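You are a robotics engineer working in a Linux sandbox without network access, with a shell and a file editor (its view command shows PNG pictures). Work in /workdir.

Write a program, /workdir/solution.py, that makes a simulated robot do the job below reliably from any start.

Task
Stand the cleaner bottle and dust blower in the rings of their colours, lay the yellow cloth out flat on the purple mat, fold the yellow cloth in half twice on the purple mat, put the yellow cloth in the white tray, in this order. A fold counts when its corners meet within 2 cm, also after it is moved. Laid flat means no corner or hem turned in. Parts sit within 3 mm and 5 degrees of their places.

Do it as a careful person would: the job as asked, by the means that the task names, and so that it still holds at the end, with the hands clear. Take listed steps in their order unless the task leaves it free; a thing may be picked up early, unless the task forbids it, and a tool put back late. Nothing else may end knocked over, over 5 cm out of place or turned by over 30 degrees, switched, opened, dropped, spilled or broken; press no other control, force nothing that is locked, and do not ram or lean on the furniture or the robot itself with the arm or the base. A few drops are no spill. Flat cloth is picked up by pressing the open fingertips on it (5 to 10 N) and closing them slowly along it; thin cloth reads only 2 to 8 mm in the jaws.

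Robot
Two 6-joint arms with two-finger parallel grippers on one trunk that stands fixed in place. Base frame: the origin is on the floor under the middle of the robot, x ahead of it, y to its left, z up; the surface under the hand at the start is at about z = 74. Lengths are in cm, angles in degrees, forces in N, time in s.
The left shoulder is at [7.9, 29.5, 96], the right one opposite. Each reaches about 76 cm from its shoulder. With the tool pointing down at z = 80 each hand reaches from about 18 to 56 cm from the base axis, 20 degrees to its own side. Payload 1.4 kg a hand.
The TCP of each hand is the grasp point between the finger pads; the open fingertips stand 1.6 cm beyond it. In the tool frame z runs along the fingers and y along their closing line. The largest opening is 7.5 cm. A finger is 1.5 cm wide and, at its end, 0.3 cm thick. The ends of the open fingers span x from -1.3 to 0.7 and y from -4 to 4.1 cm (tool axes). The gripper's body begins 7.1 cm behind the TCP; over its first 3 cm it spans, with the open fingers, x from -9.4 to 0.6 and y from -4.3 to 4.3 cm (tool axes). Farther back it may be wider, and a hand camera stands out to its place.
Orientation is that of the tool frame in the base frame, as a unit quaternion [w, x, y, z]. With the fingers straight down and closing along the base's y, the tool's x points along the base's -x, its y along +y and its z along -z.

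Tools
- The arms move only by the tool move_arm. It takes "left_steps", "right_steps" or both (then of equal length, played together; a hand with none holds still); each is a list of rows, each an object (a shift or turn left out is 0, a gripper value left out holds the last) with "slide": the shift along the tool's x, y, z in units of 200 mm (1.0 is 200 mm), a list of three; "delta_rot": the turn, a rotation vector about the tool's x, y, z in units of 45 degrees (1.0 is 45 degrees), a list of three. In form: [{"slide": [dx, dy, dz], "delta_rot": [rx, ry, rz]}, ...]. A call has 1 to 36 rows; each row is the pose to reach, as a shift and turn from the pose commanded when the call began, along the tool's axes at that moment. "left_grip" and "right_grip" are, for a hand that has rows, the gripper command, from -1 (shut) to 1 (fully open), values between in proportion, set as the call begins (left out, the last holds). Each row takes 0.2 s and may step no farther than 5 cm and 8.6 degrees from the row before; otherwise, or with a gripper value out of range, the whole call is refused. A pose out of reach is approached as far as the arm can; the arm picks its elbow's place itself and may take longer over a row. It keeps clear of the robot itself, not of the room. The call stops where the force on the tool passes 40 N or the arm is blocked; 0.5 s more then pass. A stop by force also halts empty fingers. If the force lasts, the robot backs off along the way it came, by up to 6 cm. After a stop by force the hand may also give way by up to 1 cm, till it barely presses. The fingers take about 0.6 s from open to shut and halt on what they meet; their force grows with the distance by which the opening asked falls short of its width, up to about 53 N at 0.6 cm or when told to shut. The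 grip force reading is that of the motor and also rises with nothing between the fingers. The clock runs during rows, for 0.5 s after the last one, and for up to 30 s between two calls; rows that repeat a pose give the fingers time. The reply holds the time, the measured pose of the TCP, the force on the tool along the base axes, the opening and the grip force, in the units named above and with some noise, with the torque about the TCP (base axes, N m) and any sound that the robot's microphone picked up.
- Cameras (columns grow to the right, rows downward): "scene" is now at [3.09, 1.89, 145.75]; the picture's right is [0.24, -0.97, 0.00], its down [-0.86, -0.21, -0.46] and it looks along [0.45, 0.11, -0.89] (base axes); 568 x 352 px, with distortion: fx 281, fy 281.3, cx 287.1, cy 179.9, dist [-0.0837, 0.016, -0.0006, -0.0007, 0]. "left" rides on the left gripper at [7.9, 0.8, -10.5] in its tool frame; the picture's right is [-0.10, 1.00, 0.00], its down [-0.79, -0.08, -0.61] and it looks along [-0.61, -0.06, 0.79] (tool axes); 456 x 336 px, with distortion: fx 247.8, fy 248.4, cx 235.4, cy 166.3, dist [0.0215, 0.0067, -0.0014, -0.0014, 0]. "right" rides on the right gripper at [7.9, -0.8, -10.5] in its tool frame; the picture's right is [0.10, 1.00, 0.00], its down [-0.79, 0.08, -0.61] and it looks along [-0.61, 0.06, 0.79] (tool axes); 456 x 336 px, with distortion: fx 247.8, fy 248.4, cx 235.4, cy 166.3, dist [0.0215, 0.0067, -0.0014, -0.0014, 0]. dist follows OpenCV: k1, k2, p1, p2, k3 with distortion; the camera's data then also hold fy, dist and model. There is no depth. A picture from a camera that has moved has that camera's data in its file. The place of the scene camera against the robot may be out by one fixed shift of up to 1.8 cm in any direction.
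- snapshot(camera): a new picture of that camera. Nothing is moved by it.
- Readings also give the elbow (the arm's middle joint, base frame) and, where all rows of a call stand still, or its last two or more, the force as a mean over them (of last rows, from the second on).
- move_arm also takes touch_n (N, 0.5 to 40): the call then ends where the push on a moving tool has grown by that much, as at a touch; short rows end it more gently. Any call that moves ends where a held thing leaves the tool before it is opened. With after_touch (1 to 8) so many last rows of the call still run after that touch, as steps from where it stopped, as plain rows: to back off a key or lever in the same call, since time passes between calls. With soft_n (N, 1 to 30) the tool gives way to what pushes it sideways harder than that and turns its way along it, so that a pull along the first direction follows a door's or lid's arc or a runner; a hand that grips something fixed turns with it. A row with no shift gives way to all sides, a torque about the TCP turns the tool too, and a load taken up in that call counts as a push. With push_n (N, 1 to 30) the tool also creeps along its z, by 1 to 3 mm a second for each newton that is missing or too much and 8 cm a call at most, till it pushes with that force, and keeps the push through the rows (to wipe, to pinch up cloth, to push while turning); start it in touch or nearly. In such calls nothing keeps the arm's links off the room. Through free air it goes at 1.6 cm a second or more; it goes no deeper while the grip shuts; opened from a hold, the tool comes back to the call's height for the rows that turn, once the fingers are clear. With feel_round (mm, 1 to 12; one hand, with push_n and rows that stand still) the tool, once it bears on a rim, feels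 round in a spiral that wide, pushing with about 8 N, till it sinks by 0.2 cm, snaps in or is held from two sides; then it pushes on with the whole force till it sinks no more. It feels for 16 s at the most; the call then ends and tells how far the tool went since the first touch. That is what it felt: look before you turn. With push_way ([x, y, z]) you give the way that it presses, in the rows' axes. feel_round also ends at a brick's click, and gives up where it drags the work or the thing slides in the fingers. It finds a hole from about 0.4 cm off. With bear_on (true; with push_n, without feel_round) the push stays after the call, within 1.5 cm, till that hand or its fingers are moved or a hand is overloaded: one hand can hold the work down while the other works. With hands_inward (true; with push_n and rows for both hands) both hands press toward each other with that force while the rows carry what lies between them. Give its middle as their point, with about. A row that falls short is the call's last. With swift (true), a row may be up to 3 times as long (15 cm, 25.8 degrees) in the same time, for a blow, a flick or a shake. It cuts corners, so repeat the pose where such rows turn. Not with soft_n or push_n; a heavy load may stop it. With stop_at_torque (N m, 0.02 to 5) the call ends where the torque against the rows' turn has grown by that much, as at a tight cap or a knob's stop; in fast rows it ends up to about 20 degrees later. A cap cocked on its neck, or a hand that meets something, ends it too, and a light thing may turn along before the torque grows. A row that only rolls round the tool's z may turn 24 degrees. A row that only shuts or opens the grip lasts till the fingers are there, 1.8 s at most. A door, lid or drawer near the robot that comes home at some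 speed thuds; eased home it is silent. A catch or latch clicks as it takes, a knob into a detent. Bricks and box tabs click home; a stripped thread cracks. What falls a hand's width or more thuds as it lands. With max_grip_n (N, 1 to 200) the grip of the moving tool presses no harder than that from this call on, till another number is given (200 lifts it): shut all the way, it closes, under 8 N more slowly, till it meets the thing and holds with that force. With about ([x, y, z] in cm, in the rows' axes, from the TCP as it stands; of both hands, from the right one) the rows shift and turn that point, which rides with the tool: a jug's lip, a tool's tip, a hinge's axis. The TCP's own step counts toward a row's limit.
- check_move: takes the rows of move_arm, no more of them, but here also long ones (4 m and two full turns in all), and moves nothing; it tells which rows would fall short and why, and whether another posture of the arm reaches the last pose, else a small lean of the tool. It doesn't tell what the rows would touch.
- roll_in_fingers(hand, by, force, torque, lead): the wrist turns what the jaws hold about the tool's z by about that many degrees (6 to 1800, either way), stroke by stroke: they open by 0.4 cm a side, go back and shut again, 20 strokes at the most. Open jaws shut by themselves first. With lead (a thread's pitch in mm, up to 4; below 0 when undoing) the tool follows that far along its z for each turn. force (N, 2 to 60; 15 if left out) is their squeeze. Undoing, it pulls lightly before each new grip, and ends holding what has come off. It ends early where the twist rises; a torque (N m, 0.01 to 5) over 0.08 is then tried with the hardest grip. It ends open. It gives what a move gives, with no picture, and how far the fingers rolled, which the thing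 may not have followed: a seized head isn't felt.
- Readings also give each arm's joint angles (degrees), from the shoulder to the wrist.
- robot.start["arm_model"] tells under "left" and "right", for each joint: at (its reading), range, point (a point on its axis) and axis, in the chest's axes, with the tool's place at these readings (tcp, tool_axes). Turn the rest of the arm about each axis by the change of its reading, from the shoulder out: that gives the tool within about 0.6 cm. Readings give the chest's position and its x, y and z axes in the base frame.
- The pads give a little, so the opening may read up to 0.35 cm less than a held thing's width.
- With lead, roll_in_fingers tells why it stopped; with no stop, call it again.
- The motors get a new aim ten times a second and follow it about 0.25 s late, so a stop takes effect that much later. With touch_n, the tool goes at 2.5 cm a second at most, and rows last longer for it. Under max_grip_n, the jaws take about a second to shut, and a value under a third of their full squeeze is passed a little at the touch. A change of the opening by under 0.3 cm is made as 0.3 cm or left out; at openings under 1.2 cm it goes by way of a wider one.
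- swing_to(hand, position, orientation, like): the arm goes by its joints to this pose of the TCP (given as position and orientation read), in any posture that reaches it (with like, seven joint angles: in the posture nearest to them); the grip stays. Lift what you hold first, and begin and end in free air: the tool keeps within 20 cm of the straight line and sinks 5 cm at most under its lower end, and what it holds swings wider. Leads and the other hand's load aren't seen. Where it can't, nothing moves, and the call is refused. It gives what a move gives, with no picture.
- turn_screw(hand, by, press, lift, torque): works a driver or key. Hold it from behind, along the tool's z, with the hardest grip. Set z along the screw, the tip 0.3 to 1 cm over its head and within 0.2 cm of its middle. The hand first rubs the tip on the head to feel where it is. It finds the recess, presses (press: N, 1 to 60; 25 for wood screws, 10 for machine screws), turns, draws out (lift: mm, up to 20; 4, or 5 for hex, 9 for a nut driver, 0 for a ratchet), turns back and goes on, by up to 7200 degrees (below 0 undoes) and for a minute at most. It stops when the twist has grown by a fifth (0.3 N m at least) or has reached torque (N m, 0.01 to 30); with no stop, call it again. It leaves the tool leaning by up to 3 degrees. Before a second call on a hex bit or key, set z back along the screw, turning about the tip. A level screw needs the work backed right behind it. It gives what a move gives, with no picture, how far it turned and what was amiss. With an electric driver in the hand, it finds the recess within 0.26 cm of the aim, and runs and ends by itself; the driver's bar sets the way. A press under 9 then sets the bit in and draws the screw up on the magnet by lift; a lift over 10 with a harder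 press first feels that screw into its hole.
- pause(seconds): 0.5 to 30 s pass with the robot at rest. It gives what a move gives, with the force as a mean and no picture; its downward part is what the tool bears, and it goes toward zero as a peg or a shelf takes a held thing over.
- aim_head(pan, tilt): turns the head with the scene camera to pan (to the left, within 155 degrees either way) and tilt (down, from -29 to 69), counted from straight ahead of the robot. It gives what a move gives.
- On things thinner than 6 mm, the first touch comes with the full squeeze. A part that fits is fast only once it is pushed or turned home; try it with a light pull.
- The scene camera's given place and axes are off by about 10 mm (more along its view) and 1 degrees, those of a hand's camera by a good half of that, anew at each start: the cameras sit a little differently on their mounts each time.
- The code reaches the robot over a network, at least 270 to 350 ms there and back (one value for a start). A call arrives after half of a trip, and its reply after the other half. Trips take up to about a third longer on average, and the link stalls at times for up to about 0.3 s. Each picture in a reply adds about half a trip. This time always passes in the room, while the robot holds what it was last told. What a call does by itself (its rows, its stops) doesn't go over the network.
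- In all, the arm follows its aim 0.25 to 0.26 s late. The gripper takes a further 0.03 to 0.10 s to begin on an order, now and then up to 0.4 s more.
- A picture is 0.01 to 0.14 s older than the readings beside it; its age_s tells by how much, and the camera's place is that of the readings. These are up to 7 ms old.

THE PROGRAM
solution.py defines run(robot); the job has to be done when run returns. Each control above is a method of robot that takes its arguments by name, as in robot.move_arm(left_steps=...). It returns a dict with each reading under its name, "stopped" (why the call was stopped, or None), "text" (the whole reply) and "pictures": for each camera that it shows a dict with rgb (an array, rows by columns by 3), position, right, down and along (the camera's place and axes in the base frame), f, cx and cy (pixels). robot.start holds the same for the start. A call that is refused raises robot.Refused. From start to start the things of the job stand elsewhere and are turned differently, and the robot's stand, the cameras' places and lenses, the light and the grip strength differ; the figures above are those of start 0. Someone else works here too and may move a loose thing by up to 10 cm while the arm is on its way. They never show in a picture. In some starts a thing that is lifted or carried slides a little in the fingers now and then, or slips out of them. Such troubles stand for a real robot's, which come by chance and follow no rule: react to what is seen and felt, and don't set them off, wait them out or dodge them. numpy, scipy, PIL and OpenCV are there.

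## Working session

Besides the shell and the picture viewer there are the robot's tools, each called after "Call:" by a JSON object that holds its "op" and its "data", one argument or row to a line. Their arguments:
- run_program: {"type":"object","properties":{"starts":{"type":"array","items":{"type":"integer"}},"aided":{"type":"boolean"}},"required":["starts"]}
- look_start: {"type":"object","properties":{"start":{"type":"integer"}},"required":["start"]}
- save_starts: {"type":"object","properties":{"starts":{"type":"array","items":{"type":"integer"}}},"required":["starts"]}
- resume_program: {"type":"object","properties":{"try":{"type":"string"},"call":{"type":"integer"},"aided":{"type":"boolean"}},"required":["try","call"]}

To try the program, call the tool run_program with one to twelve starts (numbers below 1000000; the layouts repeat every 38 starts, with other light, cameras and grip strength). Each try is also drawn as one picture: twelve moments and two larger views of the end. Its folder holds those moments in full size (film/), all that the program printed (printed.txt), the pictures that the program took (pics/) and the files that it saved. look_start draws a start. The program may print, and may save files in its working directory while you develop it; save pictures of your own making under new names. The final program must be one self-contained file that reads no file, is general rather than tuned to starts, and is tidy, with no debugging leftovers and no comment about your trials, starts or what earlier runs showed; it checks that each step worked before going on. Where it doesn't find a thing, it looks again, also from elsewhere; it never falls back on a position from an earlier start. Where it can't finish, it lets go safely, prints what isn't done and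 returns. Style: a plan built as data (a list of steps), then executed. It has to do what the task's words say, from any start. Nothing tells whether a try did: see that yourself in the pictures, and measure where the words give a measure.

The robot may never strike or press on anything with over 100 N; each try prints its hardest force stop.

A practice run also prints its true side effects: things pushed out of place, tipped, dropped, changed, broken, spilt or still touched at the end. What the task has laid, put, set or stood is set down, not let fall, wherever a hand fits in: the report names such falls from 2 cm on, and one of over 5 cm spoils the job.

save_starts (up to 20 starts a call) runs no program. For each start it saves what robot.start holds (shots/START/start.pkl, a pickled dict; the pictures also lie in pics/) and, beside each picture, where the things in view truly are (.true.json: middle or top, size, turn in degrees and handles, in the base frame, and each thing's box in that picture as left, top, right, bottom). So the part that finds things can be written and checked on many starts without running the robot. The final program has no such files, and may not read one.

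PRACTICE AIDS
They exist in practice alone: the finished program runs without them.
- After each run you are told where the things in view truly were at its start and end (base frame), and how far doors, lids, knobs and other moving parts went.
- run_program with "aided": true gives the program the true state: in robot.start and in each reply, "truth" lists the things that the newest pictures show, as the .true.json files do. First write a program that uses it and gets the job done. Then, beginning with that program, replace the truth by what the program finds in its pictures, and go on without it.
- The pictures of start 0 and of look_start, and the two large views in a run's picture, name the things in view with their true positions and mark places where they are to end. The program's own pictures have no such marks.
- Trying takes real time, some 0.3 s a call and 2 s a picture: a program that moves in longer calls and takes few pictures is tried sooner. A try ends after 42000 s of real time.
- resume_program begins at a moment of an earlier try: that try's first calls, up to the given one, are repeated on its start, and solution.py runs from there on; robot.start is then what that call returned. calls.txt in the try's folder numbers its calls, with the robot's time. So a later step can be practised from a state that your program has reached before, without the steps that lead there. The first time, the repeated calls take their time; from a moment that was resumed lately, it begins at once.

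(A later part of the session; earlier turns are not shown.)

```bash
cd /workdir && cat src/85_fold.py src/90_plan.py
```

```text
HALF = 17.7                 # the width of a folded half
BARE = 0.6                  # how far the lower hem is to stand out, so that a pinch takes both layers
FIRST_WAY = 50              # the first fold is laid askew, so that both arms get at the line of the second
SECOND_WAY = 145            # the way in which the second fold is laid
SCOOP = 2.8                 # the opening that takes all layers between the fingers


class Folder(Draper):
    """Folds the flat cloth twice and draws it into the tray."""

    def lying(self, way, depth, width, leeway, what):
        """The edges of the cloth, if it lies on the mat with these measures along a way and across it."""
        quad = Quad(self.survey_bench(), self.survey.mat_yaw + way)
        inner = quad.corners + 0.4 * leeway * unit(quad.middle - quad.corners)
        if not (quad.measures(depth, width, leeway) and quad.ragged < leeway + 0.3 and self.on_mat(inner)):
            raise Setback(f"the yellow cloth does not lie {what} on the mat")
        return quad

    @staticmethod
    def stations(grip, middle, ahead, end, way, tilt):
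        """Fingertips on the way that lifts a fold's line, turns it and lays it down at an end, the hems trailing."""
        (point, axes), rows = grip, []
        point = point + 0.1 * unit(point - middle)
        hung = end - 22 * way
        for place, height, turned, tilted in ((middle, 10, 0, 0), ((2 * middle + hung) / 3, 18, 0.3, 0), (hung, 21.5, 1, 0),
                                              (end - 21 * way, 17, 1, 0.3), (end - 8.5 * way, 5, 1, 1), (end - way, 2, 1, 1),
                                              (end, 1.5, 1, 1)):
            spin = turn(UP * turned * wrap(bearing(way) - bearing(ahead)))
            rows.append((place + spin[:2, :2] @ (point - middle), height, turn(at(left_of(way), 0) * tilt * tilted) @ spin @ axes))
        return rows

    def fold(self, ahead, end, way, tilt):
        """Lifts the cloth by the line that both hands hold; the half that lay ahead of it comes to lie underneath."""
        middle = np.mean([self.place_of(hand) for hand in HANDS], 0)
        ways = {hand: [self.above(*row) for row in self.stations((self.place_of(hand), self.worker.tips(hand)[1]), middle, ahead, end, way, tilt)]
                for hand in HANDS}
        self.carry({hand: rows[:3] for hand, rows in ways.items()}, step=2, hold=2)
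        self.carry({hand: rows[3:] for hand, rows in ways.items()}, step=1.6, hold=1)
        self.rig.grip(HANDS, 3)
        self.worker.sweep({hand: [shifted(rows[-1], at(way * tilt / 10, 2))] for hand, rows in ways.items()}, step=1.5)
        self.rise(HANDS)

    def hem_misses(self, quad, aside):
        """How far the upper half is to go toward the fold, at a distance right and left of its middle."""
        middle = quad.corners[[0, 3]].mean(0)
        self.hover({"right": middle}, {"right": facing(bearing(quad.ahead), 25)}, 5)
        bare = bare_hem(self.survey.look("right"), self.worker.table + 0.2, middle, quad.ahead, (-aside, aside))
        if bare is None:
            bare = np.minimum(2 * (HALF - 0.2 - quad.sides[[0, 2]]), -0.1)
        return dict(zip(("right", "left"), BARE - bare))

    def match_hems(self):
        """Slides the upper half of the first fold till the lower hem stands out evenly and by very little."""
        aside = SIDE / 2 - 5
        for attempt in range(6):
            quad = self.lying(FIRST_WAY, HALF + 0.5, SIDE + 0.5, 3.5, "folded")
            misses = self.hem_misses(quad, aside)
            slack = 1 + attempt / 6
            if abs(misses["left"] + misses["right"]) < 0.3 * slack and abs(misses["left"] - misses["right"]) < 0.5 * slack:
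                return
            hem, fold = quad.corners[[0, 3]].mean(0), quad.corners[1:3].mean(0)
            depth = (fold - hem) @ quad.ahead - 4 if max(misses.values(), key=abs) > 0 else 6
            points = {hand: hem + depth * quad.ahead + sign * aside * quad.left for hand, sign in SIGN.items()}
            axes = {hand: self.worker.reaching(hand, self.above(points[hand] + 3 * quad.ahead, 0, facing(bearing(-quad.left), 8)))[1]
                    for hand in HANDS}
            self.hover(points, axes, 3.5, opening=0)
            self.press(points, axes, 4, 0.3)
            self.slide({hand: (miss + 0.25 * np.sign(miss)) * quad.ahead for hand, miss in misses.items() if abs(miss) > 0.12})
            self.rise(HANDS, 5)
        raise Setback("the hems of the yellow cloth do not meet")

    def fold_once(self):
        """Lifts the cloth by its middle line, lays it down folded and matches its hems."""
        quad = self.lying(0, SIDE, SIDE, 1.6, "flat")
        points = {"left": quad.corners[2:].mean(0) - INSET * quad.left, "right": quad.corners[:2].mean(0) + INSET * quad.left}
        axes = {hand: facing(bearing(-sign * quad.left), 8) for hand, sign in SIGN.items()}
        self.hover(points, axes, 4, GATHER)
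        self.pinch(points, axes, (FIRM, FIRM))
        way = heading(self.survey.mat_yaw + FIRST_WAY)
        middle = self.spot(max(41.5, self.near + 20), min(self.robot_line + 4, self.tray_side - 20))
        self.fold(quad.ahead, middle + (HALF / 2 - 1.2) * way, way, 0)
        self.match_hems()
        self.lying(FIRST_WAY, HALF, SIDE, 1.7, "folded")

    def edge_near(self, hand, place, inward, axes, opening):
        """The point of an edge that a hand finds near a place when it hovers there."""
        self.hover({hand: place}, {hand: axes}, 4, opening)
        sheet = self.sheet(hand, 0.15)
        return place + inward * np.mean([sheet.edge_offset(place + aside * left_of(inward), inward, 2.5) for aside in (-4, 4)])

    def pinch_layers(self, hand, place, inward, axes, depths):
        """Pinches both layers of the strip with the fingertips' lowest corners just inside of its edge."""
        edge = self.edge_near(hand, place, inward, axes, GATHER)
        corner = 0.7 * np.sign(-axes[2, 0]) * axes[:2, 0]
        for depth in depths:
            self.press({hand: edge + depth * inward - corner}, {hand: axes}, FIRM, 0.3)
            self.bear_down([hand], FIRM, hold=7, opening=0)
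            if self.arms[hand].gap >= EMPTY:
                return self.held.add(hand)
            self.worker.sweep({hand: [self.above(self.place_of(hand) - inward, 2, axes)]})
            self.rig.grip([hand], GATHER)
        raise Setback("the fingers came up empty")

    def fold_twice(self):
        """Pinches the strip across its middle, at the lower hem that stands out and at the fold, and lays it down by that line."""
        quad = self.lying(FIRST_WAY, HALF, SIDE, 1.7, "folded")
        yaw, spine = bearing(quad.ahead), quad.corners[1:3].mean(0)
        self.pinch_layers("right", quad.corners[[0, 3]].mean(0), quad.ahead, facing(yaw, 30), (0.22, 0.42, 0.65))
        axes = max(facing(yaw, -20), facing(yaw + 180, 20), key=lambda axes: min(self.arms["left"].slack(self.touching(spine, axes, 4)), 4))
        self.pinch_layers("left", spine, -quad.ahead, axes, (0.6, 1.2))
        end = self.spot(41, min(self.robot_line + 6, self.tray_side - 22))
        self.fold(quad.left, end, heading(self.survey.mat_yaw + SECOND_WAY), 30)
        self.lying(SECOND_WAY, HALF, HALF, 2.2, "folded twice")

    def in_compartment(self):
        """Whether the folded cloth lies in the tray's large compartment."""
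        middle, yaw = self.worker.in_tray(CLOTH_SPOT), self.worker.tray[1]
        quad = Quad(Sheet(self.worker.overview(), self.survey, TRAY_FLOOR + 0.4), yaw)
        inside = np.abs((quad.corners - middle[:2]) @ turn([0, 0, yaw])[:2, :2]).max() < COMPARTMENT / 2 + 0.5
        return inside and quad.measures(HALF, HALF, 2.8)

    @staticmethod
    def leading(way, tilt):
        """Tool axes for a hand that leads along a way with one finger above the other."""
        return turn(at(heading(way + 90), 0) * tilt) @ facing(way - 90)

    def scoop(self, quad):
        """Slips the lower finger under the last fold and shuts the jaws on all layers; gives how far in they hold."""
        edge, way, axes = quad.corners[1:3].mean(0), quad.ahead, self.leading(bearing(quad.ahead), 57)
        lower = axes[:, 1] * (SCOOP / 2 + 0.3)
        start = edge + 1.3 * way - lower[:2]
        self.hover({"left": start + way}, {"left": axes}, 5, SCOOP)
        self.press({"left": start}, {"left": axes}, 3, -lower[2])
        self.slide({"left": -3.3 * way}, 3, step=0.2)
        self.rig.grip(["left"], 0)
        self.held.add("left")
        return (edge - self.fingertips("left")[:2]) @ way

    def draw_into_tray(self):
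        """Draws the cloth by its last fold over the tray's rim, so that its layers stay together."""
        worker, quad = self.worker, self.lying(SECOND_WAY, HALF, HALF, 2.2, "folded twice")
        end = HALF / 2 - self.scoop(quad)
        first, last = bearing(quad.ahead), worker.tray[1] + 90
        way = [self.above(self.place_of("left") + 5 * unit(quad.ahead + heading(last)), 3, self.leading(first + wrap(last - first) / 4, 52))]
        way += [(worker.in_tray((CLOTH_SPOT[0], aside), height), self.leading(last + askew, tilt))
                for aside, height, askew, tilt in ((-19, 5, 15, 48), (-12, 5.5, 5, 46), (end - 8, 4.5, 0, 44), (end, 2.4, 0, 38))]
        self.carry({"left": way}, step=1.2, hold=1)
        self.rig.grip(["left"], 2)
        worker.sweep({"left": [shifted(way[-1], at(3.3 * heading(last), 2.8))]}, step=0.8)
        self.rise(["left"])
        if not self.in_compartment():
            raise Setback("the yellow cloth does not lie folded in the tray")


# ---------------------------------------------------------------- the plan

# What is to be done, by whom and how, and how many steps to go back after a setback.
Step = collections.namedtuple("Step", "words hand act arguments back")
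PLAN = [Step("stand the cleaner bottle in the blue ring", Stander, Stander.stand, (BOTTLE,), 0),
        Step("stand the dust blower in the red ring", Stander, Stander.stand, (BLOWER,), 0),
        Step("lay the yellow cloth flat on the mat", Spreader, Spreader.spread, (), 0),
        Step("fold the yellow cloth in half", Folder, Folder.fold_once, (), 1),
        Step("fold the yellow cloth in half again", Folder, Folder.fold_twice, (), 2),
        Step("put the yellow cloth in the tray", Folder, Folder.draw_into_tray, (), 3)]
SETBACKS = 4


def run(robot):
    worker = Worker(robot)
    crafts = {kind: kind(worker) for kind in (Stander, Spreader, Folder)}
    done, setbacks = 0, 0
    try:
        worker.calibrate()
        while done < len(PLAN):
            step = PLAN[done]
            try:
                getattr(crafts[step.hand], step.act.__name__)(*step.arguments)
                done += 1
            except Setback as setback:
                crafts[step.hand].put_down()
                setbacks += 1
                if setbacks > SETBACKS:
                    raise Trouble(setback)
                done -= step.back
    except (Trouble, robot.Refused) as trouble:
        print(f"Stopped: {trouble}. Not done: {'; '.join(step.words for step in PLAN[done:])}.")
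    worker.park()
```

```bash
cd /workdir && cat src/80_cloth.py
```

```text
# ---------------------------------------------------------------- handling the cloth

PINCH = 4.0             # the opening from which the cloth is pinched up
TIP_DEPTH = 3.5         # from a corner to the middle of a pinch that has both fingers on the cloth
GATHER = 4.5            # the opening from which a line across the cloth is pinched up
FIRM = 10               # the push that keeps both fingertips from slipping on the cloth
ROUNDS = 14             # how often the cloth is laid down anew at most, till it lies flat
SQUARE = SIDE / 2 * np.array([(-1, -1), (1, -1), (1, 1), (-1, 1)])
NEAR, FAR, LEFT, RIGHT = [3, 0], [2, 1], [2, 3], [0, 1]     # the corners that the left and the right hand take for a hem
BLUNT = 1.3             # how far the outline may stay from a corner of a flat cloth
FLAP = 2.7              # a corner that is turned in by less than this does not fall out by its weight
MARGIN = 8.0            # from a hem to the line by which the cloth is laid down
EMPTY = 0.08            # the opening under which the jaws hold nothing


class Draper:
    """Pinches up the cloth, carries it over the mat and lets go of it."""

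    def __init__(self, worker):
        self.worker = worker
        self.rig, self.survey, self.arms = worker.rig, worker.survey, worker.arms
        self.held = set()

    def survey_bench(self):
        """Looks at the cloth and chooses the line along which it is laid: before the robot, on the mat, clear of the tray."""
        view = self.worker.overview()
        self.worker.locate_tray(view)
        x, y = self.survey.to_mat(np.mean([arm.linkage.base for arm in self.arms.values()], 0))
        tray = self.survey.to_mat(self.worker.tray[0])[1] - TRAY[1] / 2
        middle = min(np.clip(y, -4.5, 2), tray - SIDE / 2 - 2)
        self.origin = np.array([x - 6, middle])
        self.near = -MAT[0] / 2 - self.origin[0]
        self.wall, self.mat_side, self.robot_line, self.tray_side = np.array([-52, -MAT[1] / 2, y, tray]) - middle
        return Sheet(view, self.survey)

    def spot(self, ahead, aside):
        return self.survey.from_mat(self.origin + [ahead, aside])

    def on_bench(self, point):
        return self.survey.to_mat(point) - self.origin

    def on_mat(self, points):
        """Whether points lie on the mat or, where the tray leaves too little of it free, just beside it."""
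        ahead, aside = self.on_bench(points).T
        return ahead.min() > self.near and aside.min() > min(self.mat_side, -SIDE / 2 - 2.4) and aside.max() < self.tray_side - 0.5

    def above(self, point, height, axes):
        """Fingertips at a height over a point."""
        return at(point, self.worker.table + height), axes

    def tips(self, hand, ahead, aside, height, yaw, lean=8, tilt=0):
        """Fingertips over a spot of the bench, tilted its forward way; the yaw counts from there, as far as the wrist turns."""
        spot = self.spot(ahead, aside)
        way = self.arms[hand].bearing_to(spot)
        axes = facing(way + np.clip(wrap(self.survey.mat_yaw + yaw - way), -105, 105), lean)
        return self.above(spot, height, turn(at(heading(self.survey.mat_yaw - 90), 0) * tilt) @ axes)

    def touching(self, point, axes, height):
        """The tool's pose that has the fingertips at a height over a point."""
        return at(point, self.worker.table + height) - TIP * axes[:, 2], axes

    def place_of(self, hand):
        return self.worker.tips(hand)[0][:2]

    def fingertips(self, hand):
        position, axes = self.arms[hand].pose
        return position + TIP * axes[:, 2]

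    def height(self, hand):
        return self.fingertips(hand)[2] - self.worker.table

    def sheet(self, camera="scene", height=0.2):
        return Sheet(self.survey.look(camera), self.survey, height)

    def postures(self, hand, point, ridge, twists=(0, 12, -12, 25, -25)):
        """Ways to pinch at a point, facing along the ridge that is to rise, the best first: merit and the tool's axes."""
        options = []
        for twist in twists:
            for lean in (-20, -8, 0, 8, 16, 24, 31, 38, 44):
                axes = facing(bearing(ridge) + twist, lean)
                margin = self.worker.margin(hand, [self.touching(point, axes, height) for height in (0, 7)])
                options.append((min(margin, 1.5) - 0.03 * abs(wrap(twist, 180)) - 0.01 * abs(lean - 8), axes))
        return sorted(options, key=lambda option: -option[0])

    def pair_postures(self, points, ridges, **wishes):
        """Merit and axes of the best way for both hands to pinch at once."""
        options = [[(merit, axes, self.arms[hand].balls(self.touching(points[hand], axes, 0)))
                    for merit, axes in self.postures(hand, points[hand], ridges[hand], **wishes)[:14]] for hand in HANDS]
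        pairs = [((a[0], b[0], min(room_between(a[2], b[2]) - ARMS_APART - 2, 1.5)), a[1], b[1]) for a in options[0] for b in options[1]]
        merits, *axes = max(pairs, key=lambda pair: 2 * min(pair[0]) + sum(pair[0]))
        return min(merits), dict(zip(HANDS, axes))

    def hover(self, points, axes, height=6.0, opening=PINCH):
        """Brings the fingers over their points, the nearer one first unless the other hand is in its way."""
        goals = {hand: self.touching(point, axes[hand], height) for hand, point in points.items()}
        for hand in sorted(goals, key=lambda hand: (self.worker.margin(hand, [goals[hand]]) < 0, goals[hand][0][0])):
            if not self.worker.travel(hand, goals[hand], opening=opening, hold=1, max_grip_n=200):
                raise Setback("the hands do not get at the yellow cloth")

    def bear_down(self, hands, force, shifts=None, step=0.8, **options):
        """Keeps the fingertips pressed on the table, at rest or while they slide."""
        down = unit(np.mean([self.arms[hand].told[1].T @ -UP for hand in hands], 0))
        self.rig.move({hand: shifted(self.arms[hand].goal, at(shifts[hand], 0) if shifts else 0) for hand in hands},
                      step=step, push_n=force, push_way=down.tolist(), **options)

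    def settle(self, hands, force):
        """Lowers the fingertips till they bear on what is under them."""
        for _ in range(4):
            before = {hand: self.height(hand) for hand in hands}
            self.bear_down(hands, force, hold=3)
            if all(before[hand] - self.height(hand) < 0.3 for hand in hands):
                return

    def press(self, points, axes, force, stack=0.0):
        """Sets the fingertips down on the cloth."""
        for height, step in ((2.4, 2), (0.7, 0.8)):
            self.rig.move({hand: self.touching(points[hand], axes[hand], stack + height) for hand in points}, step=step, exact=True)
        self.settle(points, force)

    def slide(self, shifts, force=4, step=0.8):
        """Slides the pressed fingertips, and the top layer of the cloth with them; friction makes the arms trail their command."""
        goals = {hand: self.fingertips(hand)[:2] + shift for hand, shift in shifts.items()}
        ways, ahead = {hand: unit(shift) for hand, shift in shifts.items()}, {hand: -length(shift) for hand, shift in shifts.items()}
        for share in (1, 0.6, 0.6, 0.6, 0.6, 0.6, 0.6, 0.6):
            rests = {hand: (goal - self.fingertips(hand)[:2]) @ ways[hand] for hand, goal in goals.items()}
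            rests = {hand: max(share * rest, 0.3) for hand, rest in rests.items() if rest > 0.15 and ahead[hand] < 2.5}
            if not rests:
                break
            self.bear_down(rests, force, {hand: rest * ways[hand] for hand, rest in rests.items()}, step, hold=1)
            ahead.update({hand: ahead[hand] + rest for hand, rest in rests.items()})
        self.bear_down(ways, force, {hand: -0.6 * max(ahead[hand], 0) * way for hand, way in ways.items()})

    def pinch(self, points, axes, forces=(7, FIRM)):
        """Presses the open fingertips on the cloth and closes them along it; where that leaves them empty, once more."""
        for force in forces:
            self.press(points, axes, force)
            self.bear_down(points, force, hold=7, opening=0)
            self.held.update(points)
            if not self.worker.sweep({hand: [self.above(self.place_of(hand), 1.8, axes[hand])] for hand in points}, step=1):
                self.rig.grip(points, 0)
            points = {hand: points[hand] for hand in points if self.arms[hand].gap < EMPTY}
            if not points:
                return
            self.held.difference_update(points)
            self.rig.grip(points, PINCH + 1)
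        raise Setback("the fingers came up empty")

    def carry(self, ways, **options):
        if not self.worker.sweep(ways, **options) or any(self.arms[hand].gap < EMPTY for hand in self.held):
            raise Setback("the yellow cloth did not come along")

    def rise(self, hands, height=8.0):
        self.held.difference_update(hands)
        self.worker.sweep({hand: [shifted(self.worker.tips(hand), up * UP) for up in (1.5, height)] for hand in hands})

    def lower(self, hands, height):
        self.worker.sweep({hand: [self.above(self.place_of(hand), height, self.worker.tips(hand)[1])] for hand in hands},
                          step=0.6, exact=True)

    def release(self, *hands):
        """Lets go just over the table, so that no fold is pressed into the cloth."""
        self.lower(hands, 1.2)
        self.rig.grip(hands, PINCH)
        self.rise(hands)

    def put_down(self):
        """Lays down whatever the hands still hold, and gets them clear of it."""
        holding = [hand for hand in HANDS if hand in self.held and self.arms[hand].gap >= EMPTY]
        for hand in HANDS:
            if hand not in holding and not self.worker.is_parked(hand):
                self.rig.grip([hand], PINCH)
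                self.rise([hand], max(2, 10 - self.height(hand)))
                self.worker.park(hand)
        if holding:
            middle = self.on_bench(np.mean([self.place_of(hand) for hand in holding], 0))
            shift = self.spot(*np.clip(middle, (32, self.wall + 28), (52, self.tray_side - 18))) - self.spot(*middle)
            self.worker.sweep({hand: [self.above(self.place_of(hand) + shift, height, self.worker.tips(hand)[1])
                                      for height in (max(self.height(hand), 7), 2)] for hand in holding})
            self.release(*holding)
        self.held.clear()


class Spreader(Draper):
    """Lays the cloth out flat. A fold that is pressed stays in it, so corners are left to hang and to trail."""

    def middle(self):
        return self.on_bench((self.place_of("left") + self.place_of("right")) / 2)

    def apart(self):
        return length(self.place_of("left") - self.place_of("right"))

    def carry_pair(self, stations, yaws, **options):
        """Carries the cloth between both hands; a station gives ahead, aside, height, their distance and their tilt."""
        self.carry({hand: [self.tips(hand, ahead, aside + SIGN[hand] * span / 2, height, yaw, tilt=tilt)
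                           for ahead, aside, height, span, tilt in stations] for hand, yaw in zip(HANDS, yaws)}, **options)

    def take(self, hand, point, axes):
        self.hover({hand: point}, {hand: axes})
        self.pinch({hand: point}, {hand: axes})

    def take_heap(self, hand, sheet, attempt):
        """Pinches the heap well inside its outline, if the hand gets there."""
        for point in sheet.inner_points()[attempt % 3::3]:
            merit, axes = self.postures(hand, point, heading(self.arms[hand].bearing_to(point) - 20))[0]
            if merit > 0.5:
                self.take(hand, point, axes)
                return True
        return False

    def take_tip(self, tip, inward):
        """Pinches a tip of the outline with the right hand, facing out of the cloth, after a look from close by."""
        merit, axes = self.postures("right", tip + TIP_DEPTH * inward, -inward, (0, 12, -12, 25, -25, 40, -40))[0]
        if merit < -0.5:
            raise Setback("no hand gets at the yellow cloth")
        self.hover({"right": tip + TIP_DEPTH * inward}, {"right": axes}, 5)
        self.pinch({"right": self.sheet("right").tip_near(tip, -inward) + TIP_DEPTH * inward}, {"right": axes})

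    def fetch(self):
        """Lifts the cloth with the left hand and lays it where the right one gets at it."""
        here = self.on_bench(self.place_of("left"))
        self.carry({"left": [self.tips("left", *here, 20, -20), self.tips("left", 34, min(here[1], 12), 46, -30),
                             self.tips("left", 34, 6, 30, -30), self.tips("left", 36, -10, 3, -40)]})
        self.release("left")

    def trail(self):
        """Lets the cloth hang from the right hand and trails it over the bench; a corner ends farthest from the hand."""
        start = np.array([38.0, min(self.tray_side - 11, 17)])
        yaw = -math.degrees(math.asin(min((start[1] - self.wall - 14) / 52, 1)))
        start[0] -= 14 * heading(yaw)[0]
        here = self.on_bench(self.place_of("right"))
        self.carry({"right": [shifted(self.worker.tips("right"), 9 * UP), self.tips("right", *(here + start) / 2, 36, 0, 25),
                              self.tips("right", *start, 51, yaw, 35)]}, step=2.8, hold=4)
        self.carry({"right": [self.tips("right", *(start + far * heading(yaw)), height, yaw, lean)
                              for far, height, lean in ((7, 45, 35), (41, 8, 15), (52, 2.5, 8))]})

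    def change_ends(self, sheet):
        """Lets go of the trailed cloth and pinches its farthest tip instead."""
        tip, inward, _ = sheet.corner(length(sheet.points - self.place_of("right")).argmax())
        self.release("right")
        self.take_tip(tip, inward)

    def take_shoulder(self, failed):
        """Trails the cloth till it is as long as its diagonal, so that a corner is held, and pinches it with the left hand too."""
        for _ in range(5):
            self.trail()
            sheet = self.sheet()
            if length(sheet.points - self.place_of("right")).max() > DIAGONAL - 9:
                taken = self.take_second(self.shoulders(sheet), failed)
                if taken:
                    return failed + taken
            self.change_ends(sheet)
            failed = []
        raise Setback("no corner of the yellow cloth is to be found")

    def shoulders(self, sheet):
        """Places for the left hand where the trailed cloth is widest, about a hem's length from the right one, with their merit."""
        held, found = self.place_of("right"), []
        distances = length(sheet.points - held)
        for side in (1, -1):
            way = side * left_of(unit(sheet.points[distances.argmax()] - held))
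            shoulder = sheet.points[np.where((distances > 25) & (distances < SIDE), sheet.points @ way, -np.inf).argmax()]
            found.append((min((shoulder - held) @ way, 10), shoulder - 2.4 * way + 1.5 * unit(held - shoulder)))
        return found

    def next_corners(self, sheet):
        """Places for the left hand at a corner that lies at the near end of a hem from the right one, with their merit."""
        held, found = self.place_of("right"), []
        for index in sheet.tips():
            tip, _, angle = sheet.corner(index)
            if 27 < length(tip - held) < SIDE + 1 and angle < 120 and self.on_bench(tip)[0] < self.on_bench(held)[0] - 18:
                found.append((-self.on_bench(tip)[1] / 5, sheet.side_grip(index, held, -1, 5.5)[0]))
        return found

    def take_second(self, places, failed=()):
        """Pinches the best of some places with the left hand, facing the right one, but none where that has failed; gives the place."""
        options = [(worth, point, *self.postures("left", point, self.place_of("right") - point)[0]) for worth, point in places
                   if all(length(point - known) > 5 for known in failed)]
        options = [(worth + 3 * merit, point, axes) for worth, point, merit, axes in options if merit > -0.5]
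        if options:
            _, point, axes = max(options, key=lambda option: option[0])
            self.take("left", point, axes)
            return [point]
        return []

    def lay_roughly(self):
        """Hangs the cloth up between both hands and lays it down away from the robot; the left hand lets go."""
        span, yaws = self.apart() + 0.5, (-80, -60)
        near, aside = max(self.near + 2, 25), min(self.tray_side - 12 - span / 2, 0)
        pivot, shares = self.place_of("right"), np.array([0.33, 0.67, 1])
        ways = self.survey.mat_yaw + 110 + (1 - shares) * wrap(bearing(self.place_of("left") - pivot) - self.survey.mat_yaw - 110)
        self.carry({hand: [self.above(pivot + reach * heading(way), 12 * share, self.worker.tips(hand)[1]) for way, share in zip(ways, shares)]
                    for hand, reach in zip(HANDS, (span - 1, 0))})
        self.carry_pair([(near + 3, aside, 39, span - 0.5, 0), (near, aside, 37, span, 0)], yaws, hold=4)
        self.carry_pair([(near + 1, aside, 33, span, 0), (near + 27, aside, 7, span, 15), (61, aside, 2, span - 0.3, 20)], yaws)
        self.release("left")
        self.worker.park("left")

    def open_out(self, sheet, attempt):
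        """Gets a corner of the heap into the right hand and lays the cloth down by that and a second place, till a hem lies clean."""
        if not self.take_heap("right", sheet, attempt):
            if not self.take_heap("left", sheet, attempt):
                raise Setback("no hand gets at the yellow cloth")
            return self.fetch()
        places, failed = [], []
        for _ in range(5):
            if not self.take_second(places):
                failed = self.take_shoulder(failed)
            self.lay_roughly()
            sheet = self.sheet()
            if any(flaw < 1.5 and way < 0 for flaw, way, _ in self.hems_of(sheet)):
                break
            places = self.next_corners(sheet)
        self.release("right")

    def hems_of(self, sheet):
        """Stretches of the outline that may be the near or the far hem, the cleanest first: flaw, the way out across it, its ends."""
        tips, found = sheet.tips(), []
        for ends in itertools.permutations(tips, 2):
            chord = np.diff(self.on_bench(sheet.points[list(ends)]), axis=0)[0]
            if 26 < length(chord) < SIDE + 2 and abs(unit(chord)[1]) > 0.7 and sheet.bulge(*ends) < 6:
                angles = sum(max(abs(sheet.corner(index)[2] - 95) - 15, 0) for index in ends)
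                found.append((max(SIDE - 2 - length(chord), 0) + max(sheet.bulge(*ends) - 1.6, 0) + angles / 10, np.sign(chord[1]), ends))
        return sorted(found)

    def lay(self, way, margin, flip):
        """Hangs the cloth up by a line near a hem and lays it down that way, away from the robot or toward it.

        The hands go back as the margin lands, so that its hem trails too; this leaves a pleat behind it."""
        span, leaf, drag, yaws = min(self.apart() + 2, SIDE - 2.5), SIDE - margin, margin + 3, (-90, 90)
        free = max(self.near + 19.5, 44.8) - way * SIDE / 2
        end, tilt = free + way * (leaf - 0.55 * drag), 33 * way
        back = end - 0.58 * margin * way
        lifted = [(*(self.middle() - [6 * way * (-1) ** flip, 0]), 12, self.apart(), 0)]
        self.carry_pair(lifted + [(free + 4.5 * way, 0, leaf + 3, span, 0), (free - 4.5 * way, 0, leaf + 2, span, 0)], yaws, hold=3)
        self.carry_pair([(free - 3.5 * way, 0, leaf - 1.5, span, 0), (free + way * (leaf - drag - 2.5), 0, drag + 1, span, tilt),
                         (end, 0, drag, span, tilt)], yaws, step=1.8)
        self.carry_pair([(end, 0, margin - 0.5, span, tilt), (back, 0, margin - 4.5, span, tilt), (back, 0, 2.2, span, tilt)], yaws, step=1.2)
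        self.rig.grip(HANDS, 3)
        self.worker.sweep({hand: [shifted(self.worker.tips(hand), at(-2 * way * heading(self.survey.mat_yaw), 2.5))] for hand in HANDS})
        self.rise(HANDS)

    def lay_by_hem(self, sheet, lays):
        """Lays the cloth down anew by the cleanest hem that the hands get at, and draws that hem to its place.

        A small flap that could not be stroked out lies underneath, so then the cloth is turned over."""
        options = []
        for flaw, way, ends in self.hems_of(sheet)[:4]:
            grips = [sheet.side_grip(index, sheet.points[far], side, MARGIN) for index, far, side in zip(ends, ends[::-1], (-1, 1))]
            points = {hand: point for hand, (point, _) in zip(HANDS, grips[::-int(way)])}
            merit, axes = self.pair_postures(points, {hand: points[other(hand)] - points[hand] for hand in HANDS}, twists=(0, 12, -12))
            if merit > 0 and flaw < 6:
                options.append((flaw + 0.2 * way + 0.5 * lays.count(way), way, np.mean([margin for _, margin in grips]), points, axes))
        if not options:
            return False
        _, way, margin, points, axes = min(options, key=lambda option: option[0])
        flip = bool(lays) and sheet.share > 0.9 and BLUNT < Quad(sheet, self.survey.mat_yaw).blunt.max() < FLAP
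        way *= (-1) ** flip
        lays.append(way)
        self.hover(points, axes, 4, GATHER)
        self.pinch(points, axes, (FIRM, FIRM))
        self.lay(way, margin, flip)
        self.stretch(Quad(self.survey_bench(), self.survey.mat_yaw), FAR if way > 0 else NEAR)
        return True

    def square_for(self, tips, pair):
        """The corners of the flat cloth in a good place, as near as can be to most of these tips; a near or far pair hardly counts."""
        model, trust = SQUARE @ [1, 1j], np.array([0.01 if k in pair and pair in (NEAR, FAR) else 1 for k in range(4)])
        tips, weights = self.on_bench(tips) @ [1, 1j], trust
        for _ in range(12):
            middle, centre = np.average([tips, model], 1, weights)
            spin = np.exp(1j * np.clip(np.angle(weights @ ((tips - middle) * np.conj(model - centre))), -0.13, 0.13))
            square = middle + (model - centre) * spin
            weights = trust / np.maximum(np.abs(square - tips), 0.4)
        square = np.c_[square.real, square.imag]
        square += np.minimum([66, min(self.tray_side - 1.5, SIDE / 2 + 4)] - square.max(0), 0)
        square += np.maximum([max(self.near + 1.2, 24), max(self.mat_side + 1, -SIDE / 2 - 4)] - square.min(0), 0)
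        return np.array([self.spot(*corner) for corner in square])

    def stretch(self, quad, pair):
        """Presses on two corners and draws them taut and then to where they belong, which pulls the pleats out."""
        square = self.square_for(quad.tips, pair)
        outward = unit(square - square.mean(0))[pair]
        beyond = np.maximum(((quad.tips - quad.corners)[pair] * outward).sum(1, keepdims=True), 0)
        points, shifts = quad.tips[pair] - (1.85 + np.minimum(beyond, 0.8)) * outward, (square - quad.tips)[pair] + 0.5 * outward
        ends = dict(zip(HANDS, points + shifts))
        merit, axes = self.pair_postures(ends, {hand: end - self.arms[hand].linkage.base for hand, end in ends.items()},
                                         twists=(0, 25, -25, 50, -50))
        if merit < 0:
            return False
        self.hover(dict(zip(HANDS, points)), axes, 5, 0)
        self.press(dict(zip(HANDS, points)), axes, 4, 0.3)
        along = unit(points[0] - points[1])
        taut = np.outer(shifts @ along, along)
        for part in (taut, shifts - taut):
            self.slide(dict(zip(HANDS, part)))
        self.rise(HANDS, 6)
        return True

    def smooth(self, quad, k):
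        """Pins the cloth with one fingertip and strokes a corner out with the other by opening the hand."""
        hand, corner, out = HANDS[k < 2], quad.corners[k], -unit(quad.hems(k).sum(0))
        merit, axes = self.postures(hand, corner - 3 * out, left_of(out), (0, 15, -15, 30, -30, 180, 165, -165, 150, -150))[0]
        if merit < 0:
            return False
        way = unit(axes[:2, 1]) * np.sign(axes[:2, 1] @ out)
        axes = turn(at(left_of(way), 0) * -2) @ axes
        start = corner - 6.8 * way - 0.7 * np.clip(-8 * axes[2, 0], -1, 1) * axes[:2, 0]
        self.hover({hand: start}, {hand: axes}, 4, 0)
        self.press({hand: start}, {hand: axes}, 5)
        for opening in (2.5, 5, JAWS):
            self.bear_down([hand], 5, {hand: start + opening / 2 * way - self.fingertips(hand)[:2]}, 0.7, hold=1, opening=opening)
        self.rise([hand], 5)
        return True

    def remedies(self, quad, lays):
        """What may be done about the flaws of a cloth that lies open, each with how much it promises."""
        short = SIDE - length(np.roll(quad.tips, -1, 0) - quad.tips)
        if short.max() > 15 or quad.blunt.max() > 4:
            return []
        found = [(2 * blunt, self.smooth, k) for k, blunt in enumerate(quad.blunt) if BLUNT < blunt and (blunt < FLAP or lays > 2)]
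        for pair in (NEAR, FAR, LEFT, RIGHT):
            square = self.square_for(quad.tips, pair)
            needs = (square - quad.tips)[pair]
            gain = (needs * unit(square - square.mean(0))[pair]).sum() + 0.5 * length(needs).sum()
            gain += SIDE - length(np.subtract(*quad.tips[pair]))
            if gain > 2 and quad.blunt[pair].max() < FLAP and (pair in (NEAR, FAR) or min(short[0], short[2]) < 5):
                found.append((gain - 2, self.stretch, pair))
        return found

    def mend(self, sheet, lays, tried):
        """Tries the best remedy; one that has been tried is tried again only if the cloth has since come to lie more open."""
        quad = Quad(sheet, self.survey.mat_yaw)
        for _, act, place in sorted(self.remedies(quad, lays), key=lambda remedy: -remedy[0]):
            if sheet.share > tried.get((act, str(place)), 0) + 0.04:
                tried[act, str(place)] = sheet.share
                if act(quad, place):
                    return True
        return False

    def is_flat(self, sheet):
        """Whether the cloth lies flat on the mat, where it can be folded."""
        quad = Quad(sheet, self.survey.mat_yaw)
        ahead, aside = self.on_bench(quad.middle)
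        return (quad.measures(SIDE, SIDE, 1.1) and quad.ragged < 1.0 and quad.blunt.max() < BLUNT and self.on_mat(quad.corners) and
                40 < ahead < 51 and abs(aside) < 4.5 and abs(wrap(bearing(quad.ahead) - self.survey.mat_yaw)) < 12)

    def spread(self):
        heaps, lays, tried = 0, [], {}
        for _ in range(ROUNDS):
            try:
                sheet = self.survey_bench()
                if self.is_flat(sheet):
                    return
                if lays and sheet.share > 0.6 and self.mend(sheet, len(lays), tried):
                    continue
                tried = {}
                if not (sheet.share > 0.6 and self.lay_by_hem(sheet, lays)):
                    heaps, lays = heaps + 1, []
                    self.open_out(sheet, heaps - 1)
            except Setback:
                self.put_down()
        raise Trouble("the yellow cloth does not lie flat")
```

```bash
cd /workdir && cat dev/b.sh && wc -l dev/*.py | tail -120 | awk '{printf "%s:%s ", $2,$1}' && echo && cat dev/hooks.py dev/x.py dev/e30.py
```

```text
#!/bin/bash
cd /workdir; cat src/*.py dev/hooks.py dev/x.py dev/y.py ${2:+dev/$2.py} dev/$1.py > solution.py; python -m py_compile solution.py && echo built
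dev/e10.py:22 dev/e11.py:30 dev/e12.py:47 dev/e13.py:46 dev/e14.py:13 dev/e15.py:12 dev/e16.py:12 dev/e17.py:8 dev/e18.py:13 dev/e19.py:12 dev/e2.py:27 dev/e20.py:11 dev/e21.py:16 dev/e22.py:8 dev/e23.py:8 dev/e3.py:15 dev/e30.py:16 dev/e31.py:22 dev/e32.py:4 dev/e33.py:18 dev/e34.py:6 dev/e35.py:7 dev/e36.py:10 dev/e37.py:4 dev/e38.py:18 dev/e39.py:20 dev/e4.py:35 dev/e40.py:7 dev/e41.py:4 dev/e42.py:6 dev/e43.py:10 dev/e44.py:8 dev/e45.py:12 dev/e46.py:21 dev/e47.py:6 dev/e48.py:3 dev/e49.py:15 dev/e5.py:38 dev/e50.py:19 dev/e51.py:16 dev/e52.py:19 dev/e53.py:18 dev/e54.py:6 dev/e55.py:4 dev/e56.py:4 dev/e57.py:9 dev/e58.py:19 dev/e59.py:10 dev/e6.py:14 dev/e60.py:10 dev/e61.py:9 dev/e62.py:6 dev/e63.py:14 dev/e64.py:16 dev/e65.py:5 dev/e66.py:9 dev/e67.py:8 dev/e68.py:6 dev/e69.py:8 dev/e7.py:25 dev/e70.py:12 dev/e8.py:26 dev/e80.py:2 dev/e81.py:9 dev/e82.py:15 dev/e83.py:13 dev/e84.py:6 dev/e85.py:6 dev/e86.py:6 dev/e87.py:7 dev/e88.py:8 dev/e9.py:26 dev/f.py:5 dev/first.py:13 dev/g.py:19 dev/hooks.py:92 dev/k1.py:20 dev/k2.py:24 dev/k3.py:22 dev/k4.py:20 dev/k5.py:22 dev/k6.py:26 dev/k7.py:15 dev/k8.py:36 dev/kin.py:27 dev/lib.py:20 dev/mock.py:101 dev/mont.py:15 dev/off.py:9 dev/p.py:14 dev/pin.py:18 dev/q.py:86 dev/r.py:21 dev/replay.py:17 dev/rolls.py:19 dev/rp.py:16 dev/sa.py:31 dev/sb.py:19 dev/sc.py:19 dev/sd.py:38 dev/seq.py:12 dev/sl.py:18 dev/t.py:21 dev/t2.py:22 dev/t3.py:17 dev/t4.py:24 dev/t5.py:9 dev/t6.py:20 dev/t7.py:10 dev/t8.py:7 dev/t9.py:10 dev/top.py:22 dev/tv.py:34 dev/v.py:15 dev/w.py:13 dev/wm.py:16 dev/x.py:105 dev/y.py:174 dev/z.py:38 total:2658 


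import pickle, time, sys, os
TAGS = []; TAG = [None]; WORK = []
LOG = []
OUT = open('dbg.txt', 'w')
np.set_printoptions(suppress=True, linewidth=220, precision=2)
def dbg(*a): print('[%d]' % len(LOG), *a, file=OUT, flush=True)
_call = Rig.call
def _logged(self, name, **kw):
    t0 = time.time()
    r = _call(self, name, **kw)
    LOG.append((name, {k: (v if not k.endswith('_steps') else len(v)) for k, v in kw.items()}, {k: v for k, v in r.items() if k != 'text'}, time.time() - t0))
    if name == 'snapshot':
        f = sys._getframe(1); names = []
        while f and len(names) < 1:
            if f.f_code.co_name not in ('look', 'sheet', 'overview', 'g', 'call', '<lambda>'): names.append(f.f_code.co_name)
            f = f.f_back
        TAGS.append((TAG[0] or names[0], len(LOG))); TAG[0] = None
        c = next((t for t in r.get('truth', []) if 'cloth' in t['name']), None)
        if c and kw['camera'] == 'scene' and WORK and WORK[0].tray and WORK[1:]: dbg('  <%s>' % TAGS[-1][0], cloth_text(c))
    for k, v in r.items():
        if 'out of reach' in k: dbg('   REACH', k[:10], v[:120])
    if r.get('stopped') and not (kw.get('touch_n') and 'as much as was asked' in r['stopped']): dbg('   STOPPED', r['stopped'][:150])
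    return r
Rig.call = _logged
def truth(robot, key, top=False):
    for r in [l[2] for l in LOG[::-1]] + [robot.start]:
        for t in r.get('truth', []):
            if key in t['name'] and ('top' in t) == top: return t
def dump(robot, extra=None):
    os.makedirs('img', exist_ok=True)
    for n, l in enumerate(LOG):
        for c, pic in l[2].get('pictures', {}).items():
            name = 'img/%d%s.png' % (n + 1, c); cv2.imwrite(name, np.asarray(pic['rgb'])[..., ::-1]); pic['rgb'] = name
    pickle.dump(dict(start=robot.start, log=LOG, extra=extra), open('log.pkl', 'wb'))
def short(v):
    if isinstance(v, Shape): return v.name
    if isinstance(v, View): return '<%s>' % getattr(v, 'name', '')
    if isinstance(v, np.ndarray):
        if v.shape == (3, 3): return 'R(z=%s)' % v[:, 2].round(2)
        return str(v.round(2)) if v.size < 13 else '<%s>' % (v.shape,)
    if isinstance(v, (tuple, list)): return '(' + ', '.join(short(x) for x in v[:6]) + ')'
    if isinstance(v, dict): return '{' + ', '.join(f'{short(k)}: {short(x)}' for k, x in v.items()) + '}'
    if isinstance(v, (float, np.floating)): return '%.2f' % v
    return str(v)[:40]
def trace(cls, *names, args=False):
    for name in names:
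        def make(f, name):
            def g(self, *a, **k):
                t0 = time.process_time(); r = f(self, *a, **k)
                dbg(name, short(a) if args else '', '->', short(r), '(%.1fs)' % (time.process_time() - t0) if time.process_time() - t0 > 1 else ''); return r
            return g
        setattr(cls, name, make(getattr(cls, name), name))
def save_state(w, name):
    sv = w.survey
    pickle.dump(dict(state=sv.state, prior=sv.prior, mounts=sv.mounts, tray=w.tray, poses={t.name: p for t, p in w.poses.items()}, told={h: a.told for h, a in w.arms.items()},
                     start={k: v for k, v in w.rig.robot.start.items() if k in ('arm_model', 'chest position')}, call=len(LOG)), open(name + '.pkl', 'wb'))
    dbg('saved', name)
def load_state(robot, path):
    S = pickle.load(open('/workdir/runs/' + path + '.pkl', 'rb'))
    robot.start.update(S['start'])
    w = Worker(robot); sv = w.survey; sv.state, sv.prior, sv.mounts, w.tray = S['state'], S['prior'], S['mounts'], S['tray']
    for t in RINGS:
        if t.name in S['poses']: w.poses[t] = S['poses'][t.name]
    for h, a in w.arms.items(): a.offsets = sv.state[sv.PARTS[h]][:6]; a.told = S['told'][h]
    return w
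def now(): return next((l[2]['t'] for l in LOG[::-1] if 't' in l[2]), 0)
def own(C):
    w = WORK[0]; tm = truth(w.rig.robot, 'mat', True); C = np.array(C, float)
    return at(w.survey.from_mat((C[:, :2] - tm['top'][:2]) @ turn([0, 0, 45 * round(w.survey.mat_yaw / 45)])[:2, :2]), C[:, 2] - 74) if tm else C
def cloth_text(c):
    C = own(c['own_corners'])
    return 't=%.0f open %.2f top %.1f ' % (now(), c['lies_open'], c['top_z'] - 74) + ' '.join('(%.1f %.1f %.1f)' % tuple(p) for p in C) + ' sides ' + str(length(C - np.roll(C, -1, 0)).round(1))
def peek(tag, cam='scene'):
    TAG[0] = tag; return WORK[0].survey.look(cam)
def after(cls, name, f):
    old = getattr(cls, name)
    def g(self, *a, **k):
        r = old(self, *a, **k); f(self, r, *a, **k); return r
    setattr(cls, name, g)
def before(cls, name, f):
    old = getattr(cls, name)
    def g(self, *a, **k):
        f(self, *a, **k); return old(self, *a, **k)
    setattr(cls, name, g)
def start_number(): return int(os.getcwd().split('start')[-1])
def watch_margin(w, ways, **k):
    for h, way in ways.items():
        rows = in_steps([w.tips(h)], zip(way), 4, 20); m = [w.margin(h, [w.reaching(h, r[0])]) for r in rows]
        if min(m) < 0.3: dbg('   margin', h, '%.1f' % min(m), 'at', rows[int(np.argmin(m))][0][0])
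before(Worker, 'sweep', watch_margin)
import traceback
def true_cloth():
    c = next((t for t in LOG[-1][2].get('truth', []) if 'cloth' in t['name']), None)
    return (own(c['own_corners']), c) if c else (None, None)
def gaps_text(kind, way=None):
    C, c = true_cloth()
    if C is None: return ''
    C = C @ turn([0, 0, bearing(way) if way is not None else WORK[0].survey.mat_yaw + (FIRST_WAY if kind == 1 else SECOND_WAY - 90)])
    D = length(C[:, None] - C[None])
    if kind == 1:
        pairs = min((((0, 1), (2, 3)), ((0, 3), (1, 2))), key=lambda p: max(D[q] for q in p))
        out = []
        for a, b in sorted(pairs, key=lambda q: -C[q[0], 1]):
            if C[a, 2] < C[b, 2]: a, b = b, a
            out.append('%.2f (%.1f %.1f %.1f)' % (D[a, b], *(C[a] - C[b])))
        return 'max %.2f  L %s R %s' % (max(D[q] for q in pairs), *out)
    m = C.mean(0) * [1, 1, 0]
    return 'max %.2f ' % D.max() + ' '.join('(%.1f %.1f %.1f)' % tuple(p - m) for p in C[np.argsort(-C[:, 2])])
def quad_text(s, q):
    t = 'ang %s tipsides %s ' % (q.angles.round(), length(q.tips - np.roll(q.tips, -1, 0)).round(1)) + 'sides %s ragged %.1f blunt %s mid %s yaw %.0f' % (q.sides.round(1), q.ragged, q.blunt.round(1), s.on_bench(q.middle).round(1), bearing(q.ahead) - s.survey.mat_yaw)
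    return t
_sb = Setback.__init__
def _setback(self, *a):
    f = sys._getframe(1); names = []
    while f and len(names) < 4: names.append(f.f_code.co_name); f = f.f_back
    dbg('  !! SETBACK', *a, '<'.join(names)); Exception.__init__(self, *a)
Setback.__init__ = _setback
def _init(s, r, robot):
    if not WORK: WORK.append(s)
after(Worker, '__init__', _init)
def _stood(s, r, thing):
    dbg('== stood', thing.name, 't=%.0f' % now())
    if thing is BLOWER: WORK.append(1); save_state(s.worker, 'stood')
after(Stander, 'stand', _stood)
def announce(cls, *names):
    for n in names: before(cls, n, lambda s, *a, n=n, **k: dbg('-- %s' % n, short([x for x in a if isinstance(x, (float, int, str))]), 't=%.0f' % now()))
announce(Spreader, 'trail', 'fetch', 'lay', 'lay_roughly', 'open_out')
announce(Draper, 'put_down')
announce(Folder, 'fold_once', 'fold_twice', 'draw_into_tray')
after(Draper, 'pinch', lambda s, r, points, axes, *a, **k: dbg('   pinched', ' '.join('%s %s yaw %.0f lean %.0f gap %.2f' % (h, s.on_bench(p).round(1), wrap(bearing(axes[h][:2, 1]) - 90), math.degrees(math.acos(min(1, -axes[h][2, 2]))), s.arms[h].gap) for h, p in points.items())))
def _flat(s, r, sheet):
    q = Quad(sheet, s.survey.mat_yaw); dbg('   flat?', r, 'share %.2f' % sheet.share, quad_text(s, q))
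    if r: dbg('== FLAT t=%.0f' % now(), cloth_text(true_cloth()[1]) if true_cloth()[1] else ''); save_state(s.worker, 'flat')
after(Spreader, 'is_flat', _flat)
after(Spreader, 'hems_of', lambda s, r, sheet: dbg('   hems', ' '.join('%.1f:%s-%s' % (f, s.on_bench(sheet.points[a]).round(), s.on_bench(sheet.points[b]).round()) for f, w, (a, b) in r[:3])))
_lying = Folder.lying
def lying(s, way, depth, width, leeway, what):
    caller = sys._getframe(1).f_code.co_name
    TAG[0] = what.replace(' ', '_'); sb = s.survey_bench
    def spy():
        sheet = sb(); dbg('   lying', what, quad_text(s, Quad(sheet, s.survey.mat_yaw + way)))
        if caller in ('fold_once', 'match_hems') and what == 'folded': dbg('== FOLD1' if leeway < 3 else '== rough1', gaps_text(1))
        if (caller, what) == ('fold_twice', 'folded twice'): dbg('== FOLD2' if leeway < 3 else '== rough2', gaps_text(2))
        return sheet
    s.survey_bench = spy
    try: return _lying(s, way, depth, width, leeway, what)
    finally: del s.survey_bench
Folder.lying = lying
after(Folder, 'in_compartment', lambda s, r: dbg('== TRAY', r, gaps_text(2), 't=%.0f' % now()))
PEEKS = [True]
def ends_text(s, hand, along):
    C = true_cloth()[0]
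    if C is None: return ''
    D = length(C[:, :2] - s.fingertips(hand)[:2]); side = (C[:, :2] - s.fingertips(hand)[:2]) @ along
    return '%s gap %.2f +%s -%s' % (hand, s.arms[hand].gap, D[side > 0].round(1), D[side < 0].round(1))
def _fold(s, ahead, end, way, tilt):
    if PEEKS: peek('pinched'); dbg('   held', *[ends_text(s, h, ahead) for h in HANDS])
before(Folder, 'fold', _fold)
def resumed(robot, state):
    w = load_state(robot, state); WORK.append(1); open('state.txt', 'w').write(state)
    for a in w.arms.values(): a.told = a.read; a.adrift = True
    w.rig.move({h: a.goal for h, a in w.arms.items()})
    return w
def run_number(): return int(os.getcwd().split('/')[-1].split('_')[0])
whole = run
def guarded(f):
    def run(robot):
        try: f(robot)
        except (Trouble, Setback) as e: dbg('TROUBLE', e); peek('trouble')
        except Exception: dbg('CRASH', traceback.format_exc())
        finally: dbg('== END t=%.0f' % now()); dump(robot, TAGS)
    return run


after(Folder, 'hem_misses', lambda s, r, *a: dbg('   misses L %.2f R %.2f' % (r['left'], r['right'])))
after(Folder, 'pinch_layers', lambda s, r, h, *a: dbg('   layers', h, 'gap', s.arms[h].gap))
after(Folder, 'scoop', lambda s, r, q: dbg('   scooped gap', s.arms['left'].gap, 'tips in %.1f' % ((q.corners[1:3].mean(0) - s.fingertips('left')[:2]) @ q.ahead), 'h %.1f' % s.height('left')))
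before(Draper, 'slide', lambda s, shifts, *a, **k: dbg('   slide', *['%s %s by %s' % (h, s.on_bench(s.fingertips(h)).round(), v.round(1)) for h, v in shifts.items()]))
for _n in ('stretch', 'smooth'):
    after(Spreader, _n, lambda s, r, q, place, n=_n: dbg('-- %s' % n, place, 'done' if r else 'NOT REACHED', 't=%.0f' % now()))
def true_thing(thing): return next((t for t in LOG[-1][2].get('truth', []) + LOG[-2][2].get('truth', []) if thing.name in t['name']), None)
def _sight(s, r, hand, thing, hold, spot=None):
    t = true_thing(thing); tm = truth(s.rig.robot, 'mat', True); txt = 'sh %s miss %.2f P %s' % (np.round(s.last[0], 2), s.last[1], s.pitches)
    if r:
        foot, frame = s.held_pose(hand, r[0]); A = turn([0, 0, bearing(s.worker.arms[hand].pose[1][:, 1]) - 90])
        txt += ' hold %s tilt %s' % (r[0][0].round(1), np.degrees((frame[:, 2] @ A)[:2]).round())
        if spot is not None: txt += ' off %s' % ((foot - r[1]) @ A)
        if spot is not None and t and tm: txt += ' ERR %s' % ((foot + frame[:, 2] * thing.height / 2 - r[1] - (np.array(t['centre']) - tm['top'] - [-1.6, 43.3 if thing is BOTTLE else 33.3, .4])) @ A)
    dbg('   sight', txt, 'true tilt', t and t['tilt'])
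after(Stander, 'sight', _sight)
after(Stander, 'stands', lambda s, r, v, t: dbg('   stands', v.name, r, np.round(s.last, 2)))
after(Stander, 'locate', lambda s, r, t, *a: dbg('-- locate', t.name, (s.poses[t][0] + s.poses[t][1][:, 2] * t.height / 2).round(1), s.poses[t][1][:, 2], 'true', {k: v for k, v in (truth(s.rig.robot, t.name) or {}).items() if k in ('centre', 'tilt')}, 't=%.0f' % now()))
after(Stander, 'pick', lambda s, r, h, t, g: dbg('-- pick', h, short(r)))
after(Stander, 'set_down', lambda s, r, h, t, hold, spot, ring: dbg('-- set_down ring', ring, r[0]))
after(Stander, 'lower', lambda s, r, *a: dbg('   lower %.2f' % r))
SETBACKS = 1; ROUNDS = 9
def _saved(name):
    def f(s, r, *a): save_state(s.worker, '%s%d' % (name, len(LOG)))
    return f
after(Folder, 'fold_once', _saved('strip')); after(Folder, 'fold_twice', _saved('packet'))
after(Spreader, 'lay_roughly', lambda s, r: TAG.__setitem__(0, 'rough'))
after(Spreader, 'trail', lambda s, r: TAG.__setitem__(0, 'trail'))
after(Spreader, 'lay', lambda s, r, *a: TAG.__setitem__(0, 'zed'))
after(Spreader, 'stretch', lambda s, r, *a: TAG.__setitem__(0, 'stretched'))
after(Spreader, 'smooth', lambda s, r, *a: TAG.__setitem__(0, 'smoothed'))
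_spread = Spreader.spread
def spread(s):
    try: _spread(s)
    except Trouble: s.is_flat(s.survey_bench()); raise
Spreader.spread = spread
run = guarded(whole)
```

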